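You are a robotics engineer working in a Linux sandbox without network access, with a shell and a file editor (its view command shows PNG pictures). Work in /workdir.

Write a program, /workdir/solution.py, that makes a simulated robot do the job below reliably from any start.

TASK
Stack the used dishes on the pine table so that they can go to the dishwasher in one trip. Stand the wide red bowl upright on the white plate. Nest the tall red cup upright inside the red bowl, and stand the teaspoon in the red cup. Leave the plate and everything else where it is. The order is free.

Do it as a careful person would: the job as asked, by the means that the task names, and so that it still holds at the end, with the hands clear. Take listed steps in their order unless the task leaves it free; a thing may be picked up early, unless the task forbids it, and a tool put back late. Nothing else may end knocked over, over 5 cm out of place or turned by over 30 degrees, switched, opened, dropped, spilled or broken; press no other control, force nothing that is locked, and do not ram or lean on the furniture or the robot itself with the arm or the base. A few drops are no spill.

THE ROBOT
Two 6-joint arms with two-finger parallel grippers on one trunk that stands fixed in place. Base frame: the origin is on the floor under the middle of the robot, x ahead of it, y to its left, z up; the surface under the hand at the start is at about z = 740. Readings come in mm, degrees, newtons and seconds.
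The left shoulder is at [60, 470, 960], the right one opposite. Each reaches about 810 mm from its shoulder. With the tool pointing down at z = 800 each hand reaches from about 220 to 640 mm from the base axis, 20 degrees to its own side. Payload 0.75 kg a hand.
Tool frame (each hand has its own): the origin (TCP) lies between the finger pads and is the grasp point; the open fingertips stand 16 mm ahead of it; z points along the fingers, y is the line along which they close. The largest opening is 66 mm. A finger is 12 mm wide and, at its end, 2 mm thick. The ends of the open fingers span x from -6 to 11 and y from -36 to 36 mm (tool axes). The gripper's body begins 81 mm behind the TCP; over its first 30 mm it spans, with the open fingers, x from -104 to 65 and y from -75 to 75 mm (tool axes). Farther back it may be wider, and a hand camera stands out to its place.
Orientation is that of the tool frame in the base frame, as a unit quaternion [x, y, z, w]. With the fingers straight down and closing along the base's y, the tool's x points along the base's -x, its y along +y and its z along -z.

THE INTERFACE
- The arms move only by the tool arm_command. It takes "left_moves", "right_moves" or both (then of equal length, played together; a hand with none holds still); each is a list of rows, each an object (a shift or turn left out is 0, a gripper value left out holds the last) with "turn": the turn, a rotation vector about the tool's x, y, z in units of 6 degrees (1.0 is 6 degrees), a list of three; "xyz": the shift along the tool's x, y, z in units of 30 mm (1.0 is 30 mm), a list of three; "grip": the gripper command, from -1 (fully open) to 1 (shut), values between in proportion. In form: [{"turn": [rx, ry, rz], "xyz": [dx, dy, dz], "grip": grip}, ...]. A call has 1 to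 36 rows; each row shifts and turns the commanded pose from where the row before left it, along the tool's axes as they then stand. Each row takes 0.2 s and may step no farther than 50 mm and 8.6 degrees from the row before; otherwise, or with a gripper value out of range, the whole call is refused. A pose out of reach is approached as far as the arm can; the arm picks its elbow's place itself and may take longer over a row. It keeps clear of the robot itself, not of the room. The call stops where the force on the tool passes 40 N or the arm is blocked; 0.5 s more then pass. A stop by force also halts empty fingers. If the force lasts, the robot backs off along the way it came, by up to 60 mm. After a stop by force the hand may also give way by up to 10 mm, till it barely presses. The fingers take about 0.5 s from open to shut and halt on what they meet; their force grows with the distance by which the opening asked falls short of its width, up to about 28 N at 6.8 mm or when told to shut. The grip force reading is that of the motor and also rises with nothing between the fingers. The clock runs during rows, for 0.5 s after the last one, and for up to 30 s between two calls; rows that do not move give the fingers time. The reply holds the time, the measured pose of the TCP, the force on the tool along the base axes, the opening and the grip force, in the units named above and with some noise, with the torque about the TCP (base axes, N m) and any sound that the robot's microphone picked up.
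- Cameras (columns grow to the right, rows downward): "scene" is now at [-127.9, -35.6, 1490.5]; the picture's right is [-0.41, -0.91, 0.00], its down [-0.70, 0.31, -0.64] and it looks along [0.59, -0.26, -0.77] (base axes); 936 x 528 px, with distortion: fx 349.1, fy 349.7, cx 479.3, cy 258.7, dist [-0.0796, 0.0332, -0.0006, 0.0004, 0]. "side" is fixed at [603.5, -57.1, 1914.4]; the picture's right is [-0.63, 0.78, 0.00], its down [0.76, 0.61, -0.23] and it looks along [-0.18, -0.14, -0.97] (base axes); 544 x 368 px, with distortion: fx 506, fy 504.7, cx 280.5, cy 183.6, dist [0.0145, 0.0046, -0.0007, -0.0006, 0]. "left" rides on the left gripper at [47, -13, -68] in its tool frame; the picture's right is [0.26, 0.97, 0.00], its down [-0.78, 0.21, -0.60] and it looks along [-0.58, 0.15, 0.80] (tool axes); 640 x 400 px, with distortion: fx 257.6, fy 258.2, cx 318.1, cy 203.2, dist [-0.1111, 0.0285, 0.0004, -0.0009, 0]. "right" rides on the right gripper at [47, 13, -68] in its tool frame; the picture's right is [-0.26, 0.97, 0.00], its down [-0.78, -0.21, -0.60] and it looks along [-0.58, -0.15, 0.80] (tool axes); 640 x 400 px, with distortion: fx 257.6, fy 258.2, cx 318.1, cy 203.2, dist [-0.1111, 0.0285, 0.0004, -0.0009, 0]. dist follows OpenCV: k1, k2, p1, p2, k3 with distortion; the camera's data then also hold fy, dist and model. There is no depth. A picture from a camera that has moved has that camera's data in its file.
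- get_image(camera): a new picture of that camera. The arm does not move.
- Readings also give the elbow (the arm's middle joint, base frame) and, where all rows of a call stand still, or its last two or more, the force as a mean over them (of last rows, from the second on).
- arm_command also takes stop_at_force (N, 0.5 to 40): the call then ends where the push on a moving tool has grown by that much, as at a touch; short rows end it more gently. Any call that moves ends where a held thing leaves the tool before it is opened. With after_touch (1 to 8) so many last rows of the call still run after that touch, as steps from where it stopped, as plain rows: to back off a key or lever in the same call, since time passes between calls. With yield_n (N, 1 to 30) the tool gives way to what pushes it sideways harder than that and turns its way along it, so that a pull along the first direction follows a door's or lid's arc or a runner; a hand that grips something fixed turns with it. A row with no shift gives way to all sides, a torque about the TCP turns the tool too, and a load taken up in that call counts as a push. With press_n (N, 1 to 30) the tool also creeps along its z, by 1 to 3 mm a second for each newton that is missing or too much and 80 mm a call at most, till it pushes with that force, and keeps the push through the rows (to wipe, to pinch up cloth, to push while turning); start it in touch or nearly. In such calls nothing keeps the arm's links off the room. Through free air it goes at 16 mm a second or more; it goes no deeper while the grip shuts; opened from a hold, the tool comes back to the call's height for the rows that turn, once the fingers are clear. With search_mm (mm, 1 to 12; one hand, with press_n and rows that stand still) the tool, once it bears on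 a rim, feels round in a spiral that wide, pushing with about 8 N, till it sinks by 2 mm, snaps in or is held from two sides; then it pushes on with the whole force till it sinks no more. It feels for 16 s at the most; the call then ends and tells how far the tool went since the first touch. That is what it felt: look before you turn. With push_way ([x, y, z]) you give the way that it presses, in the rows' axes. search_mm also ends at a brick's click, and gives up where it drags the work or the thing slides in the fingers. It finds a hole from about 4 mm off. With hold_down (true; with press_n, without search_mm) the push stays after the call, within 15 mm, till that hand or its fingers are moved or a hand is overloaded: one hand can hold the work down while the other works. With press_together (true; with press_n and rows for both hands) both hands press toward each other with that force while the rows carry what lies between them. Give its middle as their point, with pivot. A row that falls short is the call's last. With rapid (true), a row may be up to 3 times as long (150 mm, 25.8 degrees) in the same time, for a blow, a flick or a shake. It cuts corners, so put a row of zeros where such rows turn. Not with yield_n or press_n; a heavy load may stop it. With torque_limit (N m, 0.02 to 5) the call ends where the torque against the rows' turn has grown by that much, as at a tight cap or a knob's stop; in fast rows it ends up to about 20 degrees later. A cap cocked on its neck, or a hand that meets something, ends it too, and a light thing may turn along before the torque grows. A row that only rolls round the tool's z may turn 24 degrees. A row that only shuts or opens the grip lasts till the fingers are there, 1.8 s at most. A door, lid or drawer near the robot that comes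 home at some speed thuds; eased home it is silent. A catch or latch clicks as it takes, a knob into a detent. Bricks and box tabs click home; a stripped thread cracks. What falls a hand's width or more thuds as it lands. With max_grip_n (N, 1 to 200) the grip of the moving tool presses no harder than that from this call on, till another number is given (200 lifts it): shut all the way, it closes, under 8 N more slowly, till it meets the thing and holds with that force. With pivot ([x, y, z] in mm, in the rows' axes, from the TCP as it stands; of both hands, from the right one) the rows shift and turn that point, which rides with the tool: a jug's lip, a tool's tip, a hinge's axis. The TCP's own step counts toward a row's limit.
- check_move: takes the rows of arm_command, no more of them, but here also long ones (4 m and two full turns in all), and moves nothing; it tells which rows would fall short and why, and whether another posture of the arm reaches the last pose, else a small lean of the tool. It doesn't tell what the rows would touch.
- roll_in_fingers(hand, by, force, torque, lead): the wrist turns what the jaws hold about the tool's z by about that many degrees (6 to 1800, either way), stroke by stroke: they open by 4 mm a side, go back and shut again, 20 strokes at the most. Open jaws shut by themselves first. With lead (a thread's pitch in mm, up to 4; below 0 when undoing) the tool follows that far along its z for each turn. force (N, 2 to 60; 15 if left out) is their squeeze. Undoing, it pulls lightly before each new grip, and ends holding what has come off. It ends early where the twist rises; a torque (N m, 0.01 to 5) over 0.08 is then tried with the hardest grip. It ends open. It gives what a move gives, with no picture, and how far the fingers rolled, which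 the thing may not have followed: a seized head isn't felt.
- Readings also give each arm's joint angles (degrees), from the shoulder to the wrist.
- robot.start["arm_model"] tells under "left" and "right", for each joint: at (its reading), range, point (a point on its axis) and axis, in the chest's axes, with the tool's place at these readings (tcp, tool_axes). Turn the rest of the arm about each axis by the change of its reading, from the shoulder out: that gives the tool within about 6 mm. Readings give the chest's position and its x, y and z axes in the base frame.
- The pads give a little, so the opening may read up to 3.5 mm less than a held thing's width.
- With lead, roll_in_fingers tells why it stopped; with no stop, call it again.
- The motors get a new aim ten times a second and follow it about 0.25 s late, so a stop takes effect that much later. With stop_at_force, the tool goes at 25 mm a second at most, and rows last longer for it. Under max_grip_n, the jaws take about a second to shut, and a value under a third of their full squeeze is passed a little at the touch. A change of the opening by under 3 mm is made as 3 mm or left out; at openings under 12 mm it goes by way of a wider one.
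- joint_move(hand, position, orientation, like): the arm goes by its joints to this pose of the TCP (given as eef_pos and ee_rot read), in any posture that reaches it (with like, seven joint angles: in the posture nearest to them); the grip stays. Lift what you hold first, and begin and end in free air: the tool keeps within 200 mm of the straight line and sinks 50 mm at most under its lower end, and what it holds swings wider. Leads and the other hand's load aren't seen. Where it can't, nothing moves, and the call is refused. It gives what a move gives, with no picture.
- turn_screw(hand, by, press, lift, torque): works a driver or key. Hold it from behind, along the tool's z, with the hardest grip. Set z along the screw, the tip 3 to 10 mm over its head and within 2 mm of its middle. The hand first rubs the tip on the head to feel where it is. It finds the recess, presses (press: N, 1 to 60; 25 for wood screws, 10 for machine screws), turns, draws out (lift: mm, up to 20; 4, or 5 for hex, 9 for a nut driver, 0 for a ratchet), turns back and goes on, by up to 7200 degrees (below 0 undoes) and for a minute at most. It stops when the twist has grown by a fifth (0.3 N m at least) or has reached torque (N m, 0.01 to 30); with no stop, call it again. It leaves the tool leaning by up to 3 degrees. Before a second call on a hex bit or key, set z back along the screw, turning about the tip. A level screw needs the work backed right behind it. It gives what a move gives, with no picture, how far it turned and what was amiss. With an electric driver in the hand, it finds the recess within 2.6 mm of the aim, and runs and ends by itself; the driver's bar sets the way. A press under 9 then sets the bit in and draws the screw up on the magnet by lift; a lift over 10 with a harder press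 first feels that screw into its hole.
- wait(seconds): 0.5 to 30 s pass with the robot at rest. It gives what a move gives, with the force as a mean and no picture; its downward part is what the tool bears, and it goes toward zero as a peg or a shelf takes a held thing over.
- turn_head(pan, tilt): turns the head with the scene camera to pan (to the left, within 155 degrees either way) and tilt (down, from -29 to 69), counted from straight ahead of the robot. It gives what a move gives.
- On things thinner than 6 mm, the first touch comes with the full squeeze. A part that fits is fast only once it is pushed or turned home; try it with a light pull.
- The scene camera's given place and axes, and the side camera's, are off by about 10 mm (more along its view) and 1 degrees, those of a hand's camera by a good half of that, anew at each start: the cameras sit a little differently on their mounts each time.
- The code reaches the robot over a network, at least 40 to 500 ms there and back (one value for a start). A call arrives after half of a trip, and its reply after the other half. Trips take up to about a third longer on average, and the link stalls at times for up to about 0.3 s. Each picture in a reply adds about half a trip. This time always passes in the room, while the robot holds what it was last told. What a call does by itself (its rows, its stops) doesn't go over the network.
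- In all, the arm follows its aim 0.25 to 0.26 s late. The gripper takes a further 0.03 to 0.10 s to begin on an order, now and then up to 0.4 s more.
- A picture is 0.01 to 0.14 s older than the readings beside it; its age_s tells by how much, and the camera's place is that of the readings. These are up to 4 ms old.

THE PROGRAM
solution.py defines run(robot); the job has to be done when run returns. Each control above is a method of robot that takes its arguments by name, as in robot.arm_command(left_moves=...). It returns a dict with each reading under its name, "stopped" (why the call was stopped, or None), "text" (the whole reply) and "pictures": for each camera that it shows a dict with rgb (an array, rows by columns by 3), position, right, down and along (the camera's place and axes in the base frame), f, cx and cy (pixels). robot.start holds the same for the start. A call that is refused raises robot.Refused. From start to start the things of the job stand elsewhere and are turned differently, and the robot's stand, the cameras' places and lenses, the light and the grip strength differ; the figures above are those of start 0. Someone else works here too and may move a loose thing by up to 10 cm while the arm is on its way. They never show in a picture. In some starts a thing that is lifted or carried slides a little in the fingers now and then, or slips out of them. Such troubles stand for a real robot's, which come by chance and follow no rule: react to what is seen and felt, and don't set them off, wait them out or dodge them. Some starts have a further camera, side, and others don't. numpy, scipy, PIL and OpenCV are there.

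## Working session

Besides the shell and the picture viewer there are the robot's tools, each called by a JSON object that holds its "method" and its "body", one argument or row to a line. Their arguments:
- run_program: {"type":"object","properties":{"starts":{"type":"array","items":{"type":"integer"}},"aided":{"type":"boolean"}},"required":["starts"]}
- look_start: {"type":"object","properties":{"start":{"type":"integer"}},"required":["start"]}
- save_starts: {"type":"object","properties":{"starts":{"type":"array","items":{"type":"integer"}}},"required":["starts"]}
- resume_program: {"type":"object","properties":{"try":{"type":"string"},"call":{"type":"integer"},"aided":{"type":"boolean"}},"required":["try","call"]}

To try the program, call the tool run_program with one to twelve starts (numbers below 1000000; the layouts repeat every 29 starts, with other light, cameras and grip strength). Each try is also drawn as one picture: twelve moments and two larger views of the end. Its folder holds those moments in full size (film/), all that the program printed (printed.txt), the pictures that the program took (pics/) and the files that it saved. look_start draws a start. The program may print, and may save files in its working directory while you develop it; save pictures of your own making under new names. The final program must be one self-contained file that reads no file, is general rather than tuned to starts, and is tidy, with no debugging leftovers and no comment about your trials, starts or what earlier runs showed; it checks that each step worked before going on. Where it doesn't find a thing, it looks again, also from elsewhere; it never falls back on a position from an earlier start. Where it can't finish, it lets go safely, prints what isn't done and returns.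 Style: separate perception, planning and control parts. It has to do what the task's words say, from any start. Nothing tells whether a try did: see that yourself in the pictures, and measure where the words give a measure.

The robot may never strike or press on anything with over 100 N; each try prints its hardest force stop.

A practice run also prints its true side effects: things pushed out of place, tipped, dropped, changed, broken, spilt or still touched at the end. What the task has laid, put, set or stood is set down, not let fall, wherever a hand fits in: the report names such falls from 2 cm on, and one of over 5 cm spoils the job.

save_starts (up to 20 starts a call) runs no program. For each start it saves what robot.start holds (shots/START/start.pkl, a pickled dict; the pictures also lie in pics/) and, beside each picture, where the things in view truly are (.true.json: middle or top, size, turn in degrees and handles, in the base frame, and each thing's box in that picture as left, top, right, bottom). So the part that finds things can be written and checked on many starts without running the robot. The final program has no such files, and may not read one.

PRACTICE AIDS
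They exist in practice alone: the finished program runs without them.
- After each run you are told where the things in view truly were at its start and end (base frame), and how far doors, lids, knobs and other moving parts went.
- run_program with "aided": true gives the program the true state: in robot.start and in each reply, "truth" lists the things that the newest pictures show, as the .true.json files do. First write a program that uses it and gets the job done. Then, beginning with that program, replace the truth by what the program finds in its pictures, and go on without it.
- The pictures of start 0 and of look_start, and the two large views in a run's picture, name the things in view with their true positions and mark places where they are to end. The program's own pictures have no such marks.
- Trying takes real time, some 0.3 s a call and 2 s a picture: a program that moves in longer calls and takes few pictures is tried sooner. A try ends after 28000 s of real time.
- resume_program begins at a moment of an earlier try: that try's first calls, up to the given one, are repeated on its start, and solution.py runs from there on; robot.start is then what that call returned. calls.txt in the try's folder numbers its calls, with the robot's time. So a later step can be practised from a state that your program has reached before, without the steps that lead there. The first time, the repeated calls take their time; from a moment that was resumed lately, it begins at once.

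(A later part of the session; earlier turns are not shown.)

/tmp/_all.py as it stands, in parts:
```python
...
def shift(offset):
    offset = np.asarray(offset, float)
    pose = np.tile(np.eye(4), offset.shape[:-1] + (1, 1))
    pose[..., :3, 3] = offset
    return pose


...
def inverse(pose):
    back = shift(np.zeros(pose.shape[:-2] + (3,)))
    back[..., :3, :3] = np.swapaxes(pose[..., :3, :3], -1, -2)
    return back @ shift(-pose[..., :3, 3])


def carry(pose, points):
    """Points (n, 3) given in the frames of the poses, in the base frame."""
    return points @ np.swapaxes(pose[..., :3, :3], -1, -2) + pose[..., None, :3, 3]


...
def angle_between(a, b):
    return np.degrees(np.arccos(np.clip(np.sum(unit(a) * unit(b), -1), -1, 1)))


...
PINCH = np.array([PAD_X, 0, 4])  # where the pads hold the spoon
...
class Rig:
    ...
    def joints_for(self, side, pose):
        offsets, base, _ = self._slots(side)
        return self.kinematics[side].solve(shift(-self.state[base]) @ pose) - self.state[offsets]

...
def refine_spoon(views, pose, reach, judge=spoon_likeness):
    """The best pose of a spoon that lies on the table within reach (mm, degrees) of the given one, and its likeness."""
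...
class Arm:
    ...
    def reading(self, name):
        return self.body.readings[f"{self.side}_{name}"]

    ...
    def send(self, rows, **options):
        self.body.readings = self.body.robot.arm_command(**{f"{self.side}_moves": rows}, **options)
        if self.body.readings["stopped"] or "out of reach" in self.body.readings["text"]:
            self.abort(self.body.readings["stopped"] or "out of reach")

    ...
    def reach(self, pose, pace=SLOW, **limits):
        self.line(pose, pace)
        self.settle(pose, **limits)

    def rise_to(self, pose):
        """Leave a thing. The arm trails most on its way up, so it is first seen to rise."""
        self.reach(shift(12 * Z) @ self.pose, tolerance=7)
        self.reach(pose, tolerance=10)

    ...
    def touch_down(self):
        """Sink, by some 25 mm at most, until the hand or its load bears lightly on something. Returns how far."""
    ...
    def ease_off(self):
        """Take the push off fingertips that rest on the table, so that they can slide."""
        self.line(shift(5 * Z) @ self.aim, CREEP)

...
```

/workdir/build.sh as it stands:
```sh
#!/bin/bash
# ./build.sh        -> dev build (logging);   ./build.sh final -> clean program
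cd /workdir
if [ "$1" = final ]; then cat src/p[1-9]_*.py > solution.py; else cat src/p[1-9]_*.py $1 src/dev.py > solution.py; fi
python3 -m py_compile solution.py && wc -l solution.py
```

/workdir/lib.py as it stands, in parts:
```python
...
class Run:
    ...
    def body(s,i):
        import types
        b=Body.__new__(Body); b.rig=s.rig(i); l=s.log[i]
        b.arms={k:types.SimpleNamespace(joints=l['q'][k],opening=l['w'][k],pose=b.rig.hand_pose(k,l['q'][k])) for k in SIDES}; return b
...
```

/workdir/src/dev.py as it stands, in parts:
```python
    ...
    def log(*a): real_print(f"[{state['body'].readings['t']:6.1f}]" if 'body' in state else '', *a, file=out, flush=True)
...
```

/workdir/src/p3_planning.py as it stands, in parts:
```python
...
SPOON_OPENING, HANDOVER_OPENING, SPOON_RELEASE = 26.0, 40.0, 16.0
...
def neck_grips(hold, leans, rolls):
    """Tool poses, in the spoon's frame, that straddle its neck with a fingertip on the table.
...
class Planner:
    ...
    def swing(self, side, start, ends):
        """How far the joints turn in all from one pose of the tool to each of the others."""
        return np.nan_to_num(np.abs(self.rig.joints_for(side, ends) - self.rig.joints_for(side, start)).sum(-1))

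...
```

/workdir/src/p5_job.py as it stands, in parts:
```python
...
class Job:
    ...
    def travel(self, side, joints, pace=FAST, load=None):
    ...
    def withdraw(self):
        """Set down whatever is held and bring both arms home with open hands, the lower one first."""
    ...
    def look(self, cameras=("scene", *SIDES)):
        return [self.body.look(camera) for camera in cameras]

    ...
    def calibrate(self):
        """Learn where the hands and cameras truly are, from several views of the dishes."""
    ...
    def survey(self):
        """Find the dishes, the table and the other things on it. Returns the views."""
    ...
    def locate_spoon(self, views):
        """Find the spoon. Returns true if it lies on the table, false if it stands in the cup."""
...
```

```bash
cd /workdir; for s in 71 100 13; do echo == $s; sed -n '/move_spoon/,$p' runs/028_start$s/out.txt | grep -v "pace10" | cut -c1-210 | head -60; done
```

```text
== 71
[ 128.5] move_spoon
[ 128.5] take_spoon
[ 134.4]       l pace36 at [586.  202.1 811.8] off [-3.2 -2.6  9.1] 0.9deg F [-19.6, 9.0, 2.3] w 66.0
[ 134.4]    spoon ['l54'] 0.58 [587.  211.3 747. ] yaw -54 z 742 err[-1.  -6.7  0. ] T(-54.0, 0, [740.0, 754.0])
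[ 134.4]    spoon ['l54'] 0.36 [579.3 222.8 747. ] yaw 133 z 742 err[-8.7  4.8  0. ] T(-54.0, 0, [740.0, 754.0])
[ 135.6]    left grip 40 -> 40.0 0.0 [588.2 201.8 811.6] F [-18.4, 9.1, 2.6]
[ 137.8]    spoon ['l55'] 0.56 [588.  210.6 747. ] yaw -55 z 742 err[ 0.  -7.4  0. ] T(-54.0, 0, [740.0, 754.0])
[ 138.9]    left grip 26.0 -> 26.0 0.0 [592.8 202.7 772.9] F [-21.2, 8.8, 3.8]
[ 142.0]    touch [594.1 201.9 759.9] [-19.2, 8.7, 9.9] tips 742.1
[ 142.9]       l pace4 at [594.1 201.7 759.9] off [ 1.  -1.7  0.7] 0.4deg F [-18.2, 7.5, 4.6] w 25.8
[ 143.9]    left grip 0 -> 3.3 33.1 [595.1 202.6 760.4] F [-12.9, 5.4, 4.0]
[ 145.5] hand_over
[ 145.5] carry_spoon
[ 158.3]       l pace20 at [ 318.1 -157.6  868.9] off [ 3.1 -2.2 17.6] 1.5deg F [2.4, -2.9, 4.8] w 3.1
[ 159.3]    right grip 40.0 -> 39.9 0.0 [ 311.3 -437.8 1083.8] F [2.0, 0.6, -3.4]
[ 161.8]       r pace36 at [ 398.8 -238.2  930.2] off [-2.5 -3.1 -0. ] 1.0deg F [-17.7, -2.8, 3.1] w 39.9
[ 161.8]    held ['s56', 'l57', 'r58'] 0.59 [ 327.  -161.9  871.9] yaw 167 z 811 err[-5.   2.1 -4.1] T(160.0, 65, [809.0, 943.0]) change [ 0.   3.5 14. ] hold [77.   0.  11.4]
[ 161.8]    held ['s56', 'l57', 'r58'] 0.63 [ 324.4 -167.6  877.3] yaw 160 z 826 err[-7.6 -3.6  1.3] T(160.0, 65, [809.0, 943.0]) change [0.  9.5 0. ] hold [81.   0.7 11.4]
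[ 161.8] TROUBLE out of the right arm's reach
[ 161.8] PRINT Trying again: out of the right arm's reach
[ 161.8] withdraw
[ 161.8] put_aside
[ 165.2]       r pace36 at [ 313.3 -437.  1083.5] off [ 0.6  0.3 -2.3] 1.1deg F [12.0, -0.8, 7.7] w 39.9
[ 165.2] TROUBLE the left hand cannot lay the spoon down
[ 165.2] PRINT Trying again: the left hand cannot lay the spoon down
[ 165.2] withdraw
[ 165.2] put_aside
[ 165.2] TROUBLE the left hand cannot lay the spoon down
[ 165.2] PRINT Trying again: the left hand cannot lay the spoon down
[ 165.2] withdraw
[ 165.2] put_aside
[ 165.2] TROUBLE the left hand cannot lay the spoon down
[ 165.2] PRINT Trying again: the left hand cannot lay the spoon down
[ 165.2] withdraw
[ 165.2] put_aside
[ 165.2] TROUBLE the left hand cannot lay the spoon down
[ 165.2] PRINT Trying again: the left hand cannot lay the spoon down
[ 165.2] withdraw
[ 165.2] put_aside
[ 165.2] TROUBLE the left hand cannot lay the spoon down
[ 165.2] PRINT Trying again: the left hand cannot lay the spoon down
[ 165.2] withdraw
[ 165.2] put_aside
[ 165.2] TROUBLE the left hand cannot lay the spoon down
[ 165.2] PRINT Trying again: the left hand cannot lay the spoon down
[ 165.2] withdraw
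[ 165.2] put_aside
[ 165.2] TROUBLE the left hand cannot lay the spoon down
[ 165.2] PRINT Trying again: the left hand cannot lay the spoon down
[ 165.2] give_up
[ 165.2] withdraw
[ 165.2] put_aside
[ 165.2] TROUBLE the left hand cannot lay the spoon down
[ 165.2] PRINT Could not withdraw: the left hand cannot lay the spoon down
[ 165.2] let_go
[ 167.5]    touch [ 318.1 -157.4  843.4] [2.0, -0.6, 5.7] tips 831.2
[ 169.7]    touch [ 317.8 -156.9  818.7] [-1.8, 4.4, 5.7] tips 806.5
[ 171.8]    touch [ 317.3 -155.4  791.2] [-8.1, 15.3, 8.2] tips 778.9
[ 174.0]    touch [ 318.5 -158.2  789.5] [-6.1, 14.1, 10.0] tips 777.3
[ 175.0]    left grip 36.0 -> 36.1 0.2 [ 317.7 -156.9  783.6] F [-4.8, 12.1, 6.5]
== 100
[ 221.3] move_spoon
[ 221.3] take_spoon
[ 227.9]       l pace36 at [591.5 203.5 810.6] off [-1.9  0.8  7.8] 0.7deg F [-19.6, 9.0, 2.2] w 66.1
[ 227.9]    spoon ['l73'] 0.68 [588.8 211.1 747. ] yaw -54 z 742 err[ 0.8 -6.9  0. ] T(-54.0, 0, [740.0, 754.0])
[ 227.9]    spoon ['l73'] 0.43 [584.  219.6 747. ] yaw 131 z 742 err[-4.   1.6  0. ] T(-54.0, 0, [740.0, 754.0])
[ 229.5]    left grip 40 -> 40.0 0.0 [594.2 201.6 811.5] F [-21.7, 9.9, 2.1]
[ 233.0]    spoon ['l74'] 0.65 [590.3 210.1 747. ] yaw -55 z 742 err[ 2.3 -7.9  0. ] T(-54.0, 0, [740.0, 754.0])
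[ 234.6]    left grip 26.0 -> 26.0 0.1 [594.4 204.  770.6] F [-2.6, -0.4, 3.3]
[ 237.9]    touch [593.4 203.2 759.4] [-11.7, 6.6, 9.7] tips 741.6
[ 239.0]       l pace4 at [594. 203. 760.] off [-1.4  0.2 -3.1] 0.3deg F [-7.4, 3.4, 5.2] w 25.8
[ 240.2]    left grip 0 -> 4.2 32.8 [593.7 203.4 759.9] F [-17.1, 7.8, 3.4]
[ 241.9] hand_over
[ 241.9] carry_spoon
[ 252.1]       l pace20 at [ 319.2 -147.9  925.8] off [ 2.5 -0.5  8.1] 0.7deg F [4.9, -9.4, 1.9] w 3.9
[ 253.3]    right grip 40.0 -> 40.0 0.0 [ 315.5 -439.9 1084.1] F [2.3, 1.6, -3.3]
[ 256.6]       r pace36 at [ 418.3 -195.   991.9] off [-0.7 -1.4  0.4] 0.4deg F [-11.3, -5.2, 1.0] w 40.0
[ 256.6]    held ['s75', 'l76', 'r77'] 1.20 [ 334.8 -155.8  922.7] yaw 179 z 892 err[-0.2 -6.8 -0.3] T(-179.0, 52, [880.0, 967.0]) change [-0. -1. -1.] hold [82.   0.5 13.6]
[ 264.4]    right grip 0 -> 1.7 32.8 [ 384.8 -158.9  942.2] F [9.0, 4.8, 1.2]
[ 265.6]    left grip 40.0 -> 39.8 0.0 [ 318.2 -147.4  922.2] F [3.4, -4.1, 2.4]
[ 269.4]       l pace20 at [ 314.4 -100.   976.6] off [ 0.7 -1.9  2.2] 0.5deg F [9.2, -19.1, -0.7] w 39.8
[ 269.4]    held ['s78', 'l79', 'r80'] 1.65 [ 336.3 -155.7  922.3] yaw -180 z 892 err[ 1.3 -5.7 -0.7] T(-179.0, 53, [879.0, 967.0]) change [-0.2 -0.   1.5] hold [23.1  1.9  3.5]
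[ 269.4] watch
[ 274.6]       l pace36 at [ 532.9  198.4 1055.5] off [-2.2 -0.5 10.1] 1.1deg F [-24.0, 6.2, -6.2] w 39.8
[ 275.6] stand_spoon
[ 275.6] carry_spoon
[ 281.1]       r pace20 at [ 473.7    8.7 1039. ] off [  2.    1.5 -25.7] 2.5deg F [20.8, 22.2, 5.3] w 1.7
[ 281.1] spoon_landing
[ 281.1]    fit ['s81', 'l82', 'r83'] L  | plate [472.7   0.1 740. ] t0.0 101/105 err[-0.3 -5.9 -0. ] T0 | bowl [475.    7.2 745.9] t0.2 198/223 err[-0.8 -6.7 -0.6] T0 | cup [475.1   7.3 766. ] t0.3 222/246 err
[ 281.1]    held ['s81', 'l82'] 0.56 [471.8   8.1 984.3] yaw -91 z 914 err[ 0.8 -5.9  0.3] T(-76.0, 94, [914.0, 1055.0]) change [-0.1  0.5  0.5] hold [21.1  1.9  3.5]
[ 286.1] spoon_landing
[ 286.1]    fit ['s84', 'l85', 'r86'] L  | plate [472.3   0.2 740. ] t0.0 102/106 err[-0.7 -5.8 -0. ] T0 | bowl [474.7   7.3 745.8] t0.2 206/228 err[-1.2 -6.6 -0.7] T0 | cup [474.7   7.6 766.4] t0.4 214/223 err
[ 286.1]    held ['s84', 'l85'] 0.69 [ 474.3   10.4 1012.3] yaw -57 z 942 err[ 1.3 -5.6  1.3] T(-17.0, 94, [940.0, 1082.0]) change [0. 0. 0.] hold [23.1  1.9  3.5]
[ 298.3]       r pace4 at [480.9  11.8 914.6] off [ 1.  -1.1  0.4] 0.4deg F [2.7, 1.8, 5.4] w 1.4
[ 299.5]    right grip 16.0 -> 16.5 0.0 [480.9  11.8 914.6] F [0.3, -0.3, 5.0]
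[ 305.4] withdraw
[ 309.4]       r pace36 at [ 315.5 -439.9 1083.6] off [-0.4 -0.8 -3.3] 0.4deg F [12.7, 1.0, 6.0] w 16.2
[ 310.7]    right grip 66.0 -> 65.5 0.1 [ 313.6 -440.3 1083. ] F [8.1, -0.2, 1.2]
[ 313.7]       l pace36 at [ 324.7  421.4 1090.3] off [ 3.8 -2.1 -1.6] 0.6deg F [12.0, 0.7, 4.2] w 39.8
[ 314.8]    left grip 66.0 -> 65.8 0.0 [ 323.8  422.9 1089.6] F [13.2, -0.7, 4.0]
[ 314.8] survey
[ 314.8] other_views
[ 314.8]    fit ['s87', 'l88', 'r89'] L  | plate [471.4   0.4 740. ] t0.0 160/164 err[-1.6 -5.6 -0. ] T0 | bowl [473.8   7.6 746.4] t0.0 268/295 err[-2.2 -6.4 -0.1] T0 | cup [472.2   8.  766.2] t1.0 295/305 err
[ 314.8] locate_spoon
[ 314.8] spoon_stands
[ 320.5]       l pace36 at [445.4  29.6 988.7] off [ 0.3  5.1 -1. ] 0.9deg F [-13.6, 17.6, -3.6] w 65.8
[ 320.5]    fit ['s90', 'l91'] L  | plate [472.2  -0.1 739.9] t0.0 156/159 err[-0.8 -6.1 -0.1] T0 | bowl [472.7   7.5 747.4] t1.0 161/209 err[-2.5 -6.8  0.9] T0 | cup [474.4   7.1 765.8] t0.1 199/211 err[-1.6 -
[ 325.5]       l pace36 at [ 325.5  424.9 1090.1] off [ 4.8  1.4 -1.6] 0.7deg F [12.2, -0.3, 3.4] w 65.8
[ 325.5]    within ['l91'] 0.26 off axis 8
[ 325.5] withdraw
[ 325.5] PRINT Done: the bowl is on the plate, the cup in the bowl and the spoon in the cup.
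[ 325.5] real time 421 pictures 92
== 13
[ 152.4] move_spoon
[ 152.4] take_spoon
[ 159.3]       l pace36 at [589.  204.6 812.9] off [-1.1  0.6 10.2] 0.7deg F [-19.6, 9.3, 3.3] w 65.9
[ 159.3]    spoon ['l54'] 0.61 [585.8 211.6 747. ] yaw -54 z 742 err[-2.2 -6.4  0. ] T(-54.0, 0, [740.0, 754.0])
[ 159.3]    spoon ['l54'] 0.42 [580.5 220.1 747. ] yaw 132 z 742 err[-7.5  2.1  0. ] T(-54.0, 0, [740.0, 754.0])
[ 160.9]    left grip 40 -> 40.0 0.1 [591.  203.8 812.8] F [-20.7, 9.7, 2.1]
[ 163.6]    spoon ['l55'] 0.63 [587.3 210.1 747. ] yaw -55 z 742 err[-0.7 -7.9  0. ] T(-54.0, 0, [740.0, 754.0])
[ 165.1]    left grip 26.0 -> 25.9 0.0 [589.7 203.9 770.4] F [-7.7, 4.6, 4.9]
[ 169.3]    touch [593.3 202.4 759.8] [-19.9, 9.4, 10.1] tips 742.0
[ 170.4]       l pace4 at [593.3 202.4 759.8] off [ 0.9 -0.4 -2.1] 0.2deg F [-4.2, 2.7, 4.8] w 25.6
[ 171.6]    left grip 0 -> 0.0 26.0 [593.8 202.2 760.4] F [-11.1, 6.0, 3.9]
[ 172.5]    left grip 0 -> 0.0 25.6 [593.5 202.4 759.3] F [-10.9, 5.6, 3.3]
[ 173.6]    left grip 25.6 -> 25.9 0.1 [592.2 200.6 759.3] F [2.0, 0.5, 4.7]
[ 173.6] TROUBLE the left hand has no good grip
[ 173.6] PRINT Trying again: the left hand has no good grip
[ 173.6] withdraw
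[ 177.8]       l pace36 at [ 321.   425.2 1089.1] off [ 2.6  1.6 -3.1] 0.9deg F [10.9, 0.1, 4.8] w 25.9
[ 179.9]    left grip 66.0 -> 65.9 0.0 [ 316.9  424.6 1088.8] F [-1.6, 1.1, -6.3]
[ 179.9] survey
[ 179.9] other_views
[ 179.9]    fit ['s56', 'l57', 'r58'] L  | plate [468.9   0.3 740. ] t0.0 159/163 err[-4.1 -5.7 -0. ] T0 | bowl [472.5   2.9 746.2] t0.1 267/298 err[-4.5 -6.  -0.3] T0 | cup [470.7   3.4 765.4] t0.9 302/311 err
[ 179.9] locate_spoon
[ 179.9] other_views
[ 179.9]    spoon ['s56', 'l57', 'r58'] 0.64 [577.  206.9 747. ] yaw -67 z 742 err[-3.  -8.1  0. ] T(-68.0, 13, [737.0, 758.0])
[ 179.9] move_spoon
[ 179.9] take_spoon
[ 186.7]       l pace36 at [577.7 203.5 804.8] off [-2.7  4.8  2. ] 0.7deg F [-19.6, 9.0, 2.6] w 65.9
[ 186.7]    spoon ['l59'] 0.62 [578.  207.6 747. ] yaw -67 z 742 err[-2.  -7.4  0. ] T(-68.0, 13, [737.0, 758.0])
[ 186.7]    spoon ['l59'] 0.42 [574.  219.9 747. ] yaw 121 z 742 err[-6.   4.9  0. ] T(-68.0, 13, [737.0, 758.0])
[ 188.3]    left grip 40 -> 40.0 0.1 [579.5 201.7 804.1] F [-19.1, 8.5, 3.2]
[ 190.7]    spoon ['l60'] 0.59 [577.5 209.1 747. ] yaw -67 z 742 err[-2.5 -5.9  0. ] T(-68.0, 13, [737.0, 758.0])
[ 192.2]    left grip 26.0 -> 25.9 0.1 [581.9 200.  771.2] F [-7.8, 3.4, 4.0]
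[ 195.5]    touch [581.9 199.8 759.8] [3.2, -1.5, 11.2] tips 742.0
[ 196.6]       l pace4 at [581.9 200.9 759.3] off [ 0.9 -0.1 -1.1] 0.3deg F [5.4, -2.7, 8.0] w 25.3
[ 197.8]    left grip 0 -> 1.3 27.8 [583.1 202.1 759.3] F [-4.1, 2.4, 5.3]
[ 199.5] hand_over
[ 199.5] carry_spoon
[ 212.8]       l pace20 at [ 316.8 -154.3  852.3] off [1.8 1.1 1. ] 0.3deg F [2.0, -3.4, 4.3] w 0.0
[ 213.7]    left grip 0 -> 0.0 25.3 [ 317.  -154.6  852.6] F [2.6, -1.3, 3.5]
[ 213.7]    held ['s61', 'l62', 'r63'] 0.73 [ 324.9 -160.8  853.8] yaw 138 z 799 err[-4.1 -5.8 -3.2] T(135.0, 68, [793.0, 921.0]) change [-0.   7.  -3.5] hold [74.  -0.7 11.4]
[ 216.2]    right grip 40.0 -> 40.0 0.1 [ 308.8 -439.7 1084.7] F [0.7, -0.7, -1.6]
[ 218.8]       r pace36 at [ 398.4 -235.9  911.3] off [-2.3 -2.9 -0.1] 1.2deg F [-16.7, -3.0, 3.7] w 40.0
[ 219.8]    left grip 0 -> 0.0 25.3 [ 316.2 -153.8  848.9] F [-1.9, 5.4, 4.2]
[ 219.8]    held ['s64', 'l65', 'r66'] 0.58 [ 326.7 -160.2  848.3] yaw 144 z 811 err[-1.3 -6.2 -5.7] T(134.0, 68, [790.0, 918.0]) change [  0.   -9.  -16.5] hold [76.  -0.7 12.9]
[ 219.8]    held ['s67', 'l68', 'r69'] 0.58 [ 326.2 -161.6  852.1] yaw 136 z 795 err[-1.8 -7.6 -1.9] T(134.0, 68, [790.0, 918.0]) change [ 0.   9.5 -2. ] hold [77.  -1.5 12.4]
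[ 219.8]    held ['s67', 'l68', 'r69'] 0.50 [ 323.4 -165.5  858.7] yaw 157 z 809 err[ -4.6 -11.5   4.7] T(134.0, 68, [790.0, 918.0]) change [-0.   9.   1.5] hold [82.   1.5 11.4]
[ 230.1]    right grip 0 -> 1.6 27.6 [ 352.3 -182.3  896.3] F [-3.7, -2.8, 0.3]
[ 231.3]    left grip 40.0 -> 40.0 0.0 [ 315.9 -153.2  847.1] F [0.5, 1.7, 2.3]
[ 236.0]       l pace20 at [320.1 -98.3 894.6] off [ 2.  -0.3  1.3] 0.4deg F [9.4, -16.7, -6.5] w 40.0
[ 236.0]    held ['s70', 'l71', 'r72'] 0.93 [ 327.8 -159.8  853.2] yaw 135 z 796 err[-1.2 -6.8  0.2] T(131.0, 69, [788.0, 917.0]) change [0. 0. 0.] hold [20.4  0.4  4.8]
[ 236.0] watch
[ 246.3]       l pace36 at [ 507.4  204.1 1015.7] off [ -1.2  -0.6 -23.1] 2.5deg F [4.8, -3.3, -6.8] w 40.0
[ 247.3] stand_spoon
[ 247.3] carry_spoon
[ 254.5]       r pace20 at [ 473.7    5.3 1041.5] off [  2.8   0.6 -25.3] 2.7deg F [21.9, 23.4, 7.2] w 0.0
[ 255.4]    right grip 0 -> 0.0 24.2 [ 473.5    5.1 1040.8] F [22.2, 23.3, 7.5]
[ 255.4]    held ['s73', 'l74', 'r75'] 0.93 [468.9   8.6 982.9] yaw 143 z 913 err[ 1.9 -4.4 -1.1] T(55.0, 89, [913.0, 1054.0]) change [ 0.2 -7.  -2.5] hold [17.4  0.4  4.8]
[ 255.4] spoon_landing
[ 255.4]    fit ['s76', 'l77', 'r78'] L  | plate [469.8   0.1 740. ] t0.0 100/104 err[-3.2 -5.9  0. ] T0 | bowl [473.4   2.8 745.4] t0.2 158/216 err[-3.5 -6.1 -1.1] T0 | cup [473.3   3.1 764.9] t0.2 214/234 err
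[ 255.4]    held ['s76', 'l77'] 0.57 [469.    7.7 982.7] yaw 156 z 913 err[ 2.  -5.3 -1.3] T(55.0, 89, [913.0, 1055.0]) change [ 0.2 -6.  -2. ] hold [17.4  0.4  4.8]
```

```bash
cd /workdir
cat > src/x7.py <<'E'

def dev_hooks(wrap, log, LOG, state):
    def work(self):
        self.withdraw(); self.calibrate(); views = self.survey(); self.locate_spoon(views)
        arm = self.arms['left']; rng = np.random.default_rng(int(self.body.readings['t']))
        conds = [(h, o, m) for h in (56., 66., 76.) for o in (0, 3, -3) for m in ('fast', 'slow')] * 2
        for k in rng.permutation(len(conds)):
            hold, off, mode = conds[k]
            try:
                grips = neck_grips(hold, [-15, -7.5, 0], [0])
                picks = self.planner.picks('left', self.scene, grips)
                grip = min((g for _, g in picks), key=lambda g: self.planner.swing('left', arm.pose, (self.scene.spoon @ g)[None])[0])
                self.travel('left', self.rig.joints_for('left', shift(45 * Z) @ self.scene.spoon @ grip)); arm.grip(40)
                views = self.look(['left']); pose, sc = refine_spoon(views, self.scene.spoon, 27); self.scene.spoon = pose
                t0 = [t for t in state['truth'] if t['name'] == 'teaspoon'][0]['tilt']
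                if t0 > 100: log('RESULT flipped'); break
                target = pose @ shift(off * Y) @ grip
                arm.reach(shift(14 * Z) @ target, tolerance=3); arm.grip(SPOON_OPENING)
                arm.reach(shift(8 * Z) @ target, tolerance=2); arm.touch_down(); arm.ease_off()
                pose, sc = refine_spoon(self.look(['left']), pose, 3)
                rel = inverse(pose) @ arm.pose
                if mode == 'slow':
                    arm.send([{'grip': 1.0}], max_grip_n=6); w1 = arm.opening; arm.send([{'grip': 1.0}], max_grip_n=200)
                else: arm.grip(0); w1 = arm.opening
                self.look(['left']); t1 = [t for t in state['truth'] if t['name'] == 'teaspoon'][0]['tilt']
                log(f'RESULT {hold:.0f} {mode} off {off:2d} seen {carry(rel, PINCH[None])[0]} roll {90 - angle_between(rel[:3, 1], Z):5.1f} w {w1} {arm.opening} F {arm.reading("grip_force")} tilt {t0} -> {t1}')
                arm.grip(SPOON_OPENING); arm.rise_to(shift(45 * Z) @ arm.pose)
            except Trouble as e: log('RESULT trouble', e); arm.grip(40)
    Job.work = work
E
./build.sh src/x7.py; grep -m1 move_spoon runs/028_start13/out.txt; awk '$2>149 && $2<154' runs/028_start13/calls.txt
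```

```text
2158 solution.py
[ 152.4] move_spoon
123 149.8 s arm_command
124 152.4 s arm_command
125 152.6 s get_image
126 153.0 s get_image
127 153.4 s get_image
```

```bash
cd /workdir; cat build.sh; cat src/x7.py; wc -l src/*.py; ls runs | tail -15
```

```text
#!/bin/bash
# ./build.sh        -> dev build (logging);   ./build.sh final -> clean program
cd /workdir
if [ "$1" = final ]; then cat src/p[1-9]_*.py > solution.py; else cat src/p[1-9]_*.py $1 src/dev.py > solution.py; fi
python3 -m py_compile solution.py && wc -l solution.py

def dev_hooks(wrap, log, LOG, state):
    def work(self):
        self.withdraw(); self.calibrate(); views = self.survey(); self.locate_spoon(views)
        arm = self.arms['left']; rng = np.random.default_rng(int(self.body.readings['t']))
        conds = [(h, o, m) for h in (56., 66., 76.) for o in (0, 3, -3) for m in ('fast', 'slow')] * 2
        for k in rng.permutation(len(conds)):
            hold, off, mode = conds[k]
            try:
                grips = neck_grips(hold, [-15, -7.5, 0], [0])
                picks = self.planner.picks('left', self.scene, grips)
                grip = min((g for _, g in picks), key=lambda g: self.planner.swing('left', arm.pose, (self.scene.spoon @ g)[None])[0])
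                self.travel('left', self.rig.joints_for('left', shift(45 * Z) @ self.scene.spoon @ grip)); arm.grip(40)
                views = self.look(['left']); pose, sc = refine_spoon(views, self.scene.spoon, 27); self.scene.spoon = pose
                t0 = [t for t in state['truth'] if t['name'] == 'teaspoon'][0]['tilt']
                if t0 > 100: log('RESULT flipped'); break
                target = pose @ shift(off * Y) @ grip
                arm.reach(shift(14 * Z) @ target, tolerance=3); arm.grip(SPOON_OPENING)
                arm.reach(shift(8 * Z) @ target, tolerance=2); arm.touch_down(); arm.ease_off()
                pose, sc = refine_spoon(self.look(['left']), pose, 3)
                rel = inverse(pose) @ arm.pose
                if mode == 'slow':
                    arm.send([{'grip': 1.0}], max_grip_n=6); w1 = arm.opening; arm.send([{'grip': 1.0}], max_grip_n=200)
                else: arm.grip(0); w1 = arm.opening
                self.look(['left']); t1 = [t for t in state['truth'] if t['name'] == 'teaspoon'][0]['tilt']
                log(f'RESULT {hold:.0f} {mode} off {off:2d} seen {carry(rel, PINCH[None])[0]} roll {90 - angle_between(rel[:3, 1], Z):5.1f} w {w1} {arm.opening} F {arm.reading("grip_force")} tilt {t0} -> {t1}')
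                arm.grip(SPOON_OPENING); arm.rise_to(shift(45 * Z) @ arm.pose)
            except Trouble as e: log('RESULT trouble', e); arm.grip(40)
    Job.work = work
    70 src/base0.py
    70 src/dev.py
    29 src/exp1.py
    29 src/exp2.py
    27 src/exp3.py
    18 src/exp4.py
   349 src/p1_geometry.py
   628 src/p2_perception.py
   426 src/p3_planning.py
   179 src/p4_control.py
   477 src/p5_job.py
    82 src/vis0.py
    14 src/x1.py
    30 src/x2.py
    32 src/x3.py
    20 src/x4.py
    54 src/x5.py
     2 src/x6.py
    29 src/x7.py
  2565 total
025_start108
026_start108
027_start108
028_start100
028_start102
028_start104
028_start105
028_start107
028_start109
028_start13
028_start26
028_start61
028_start7
028_start71
028_start74
```

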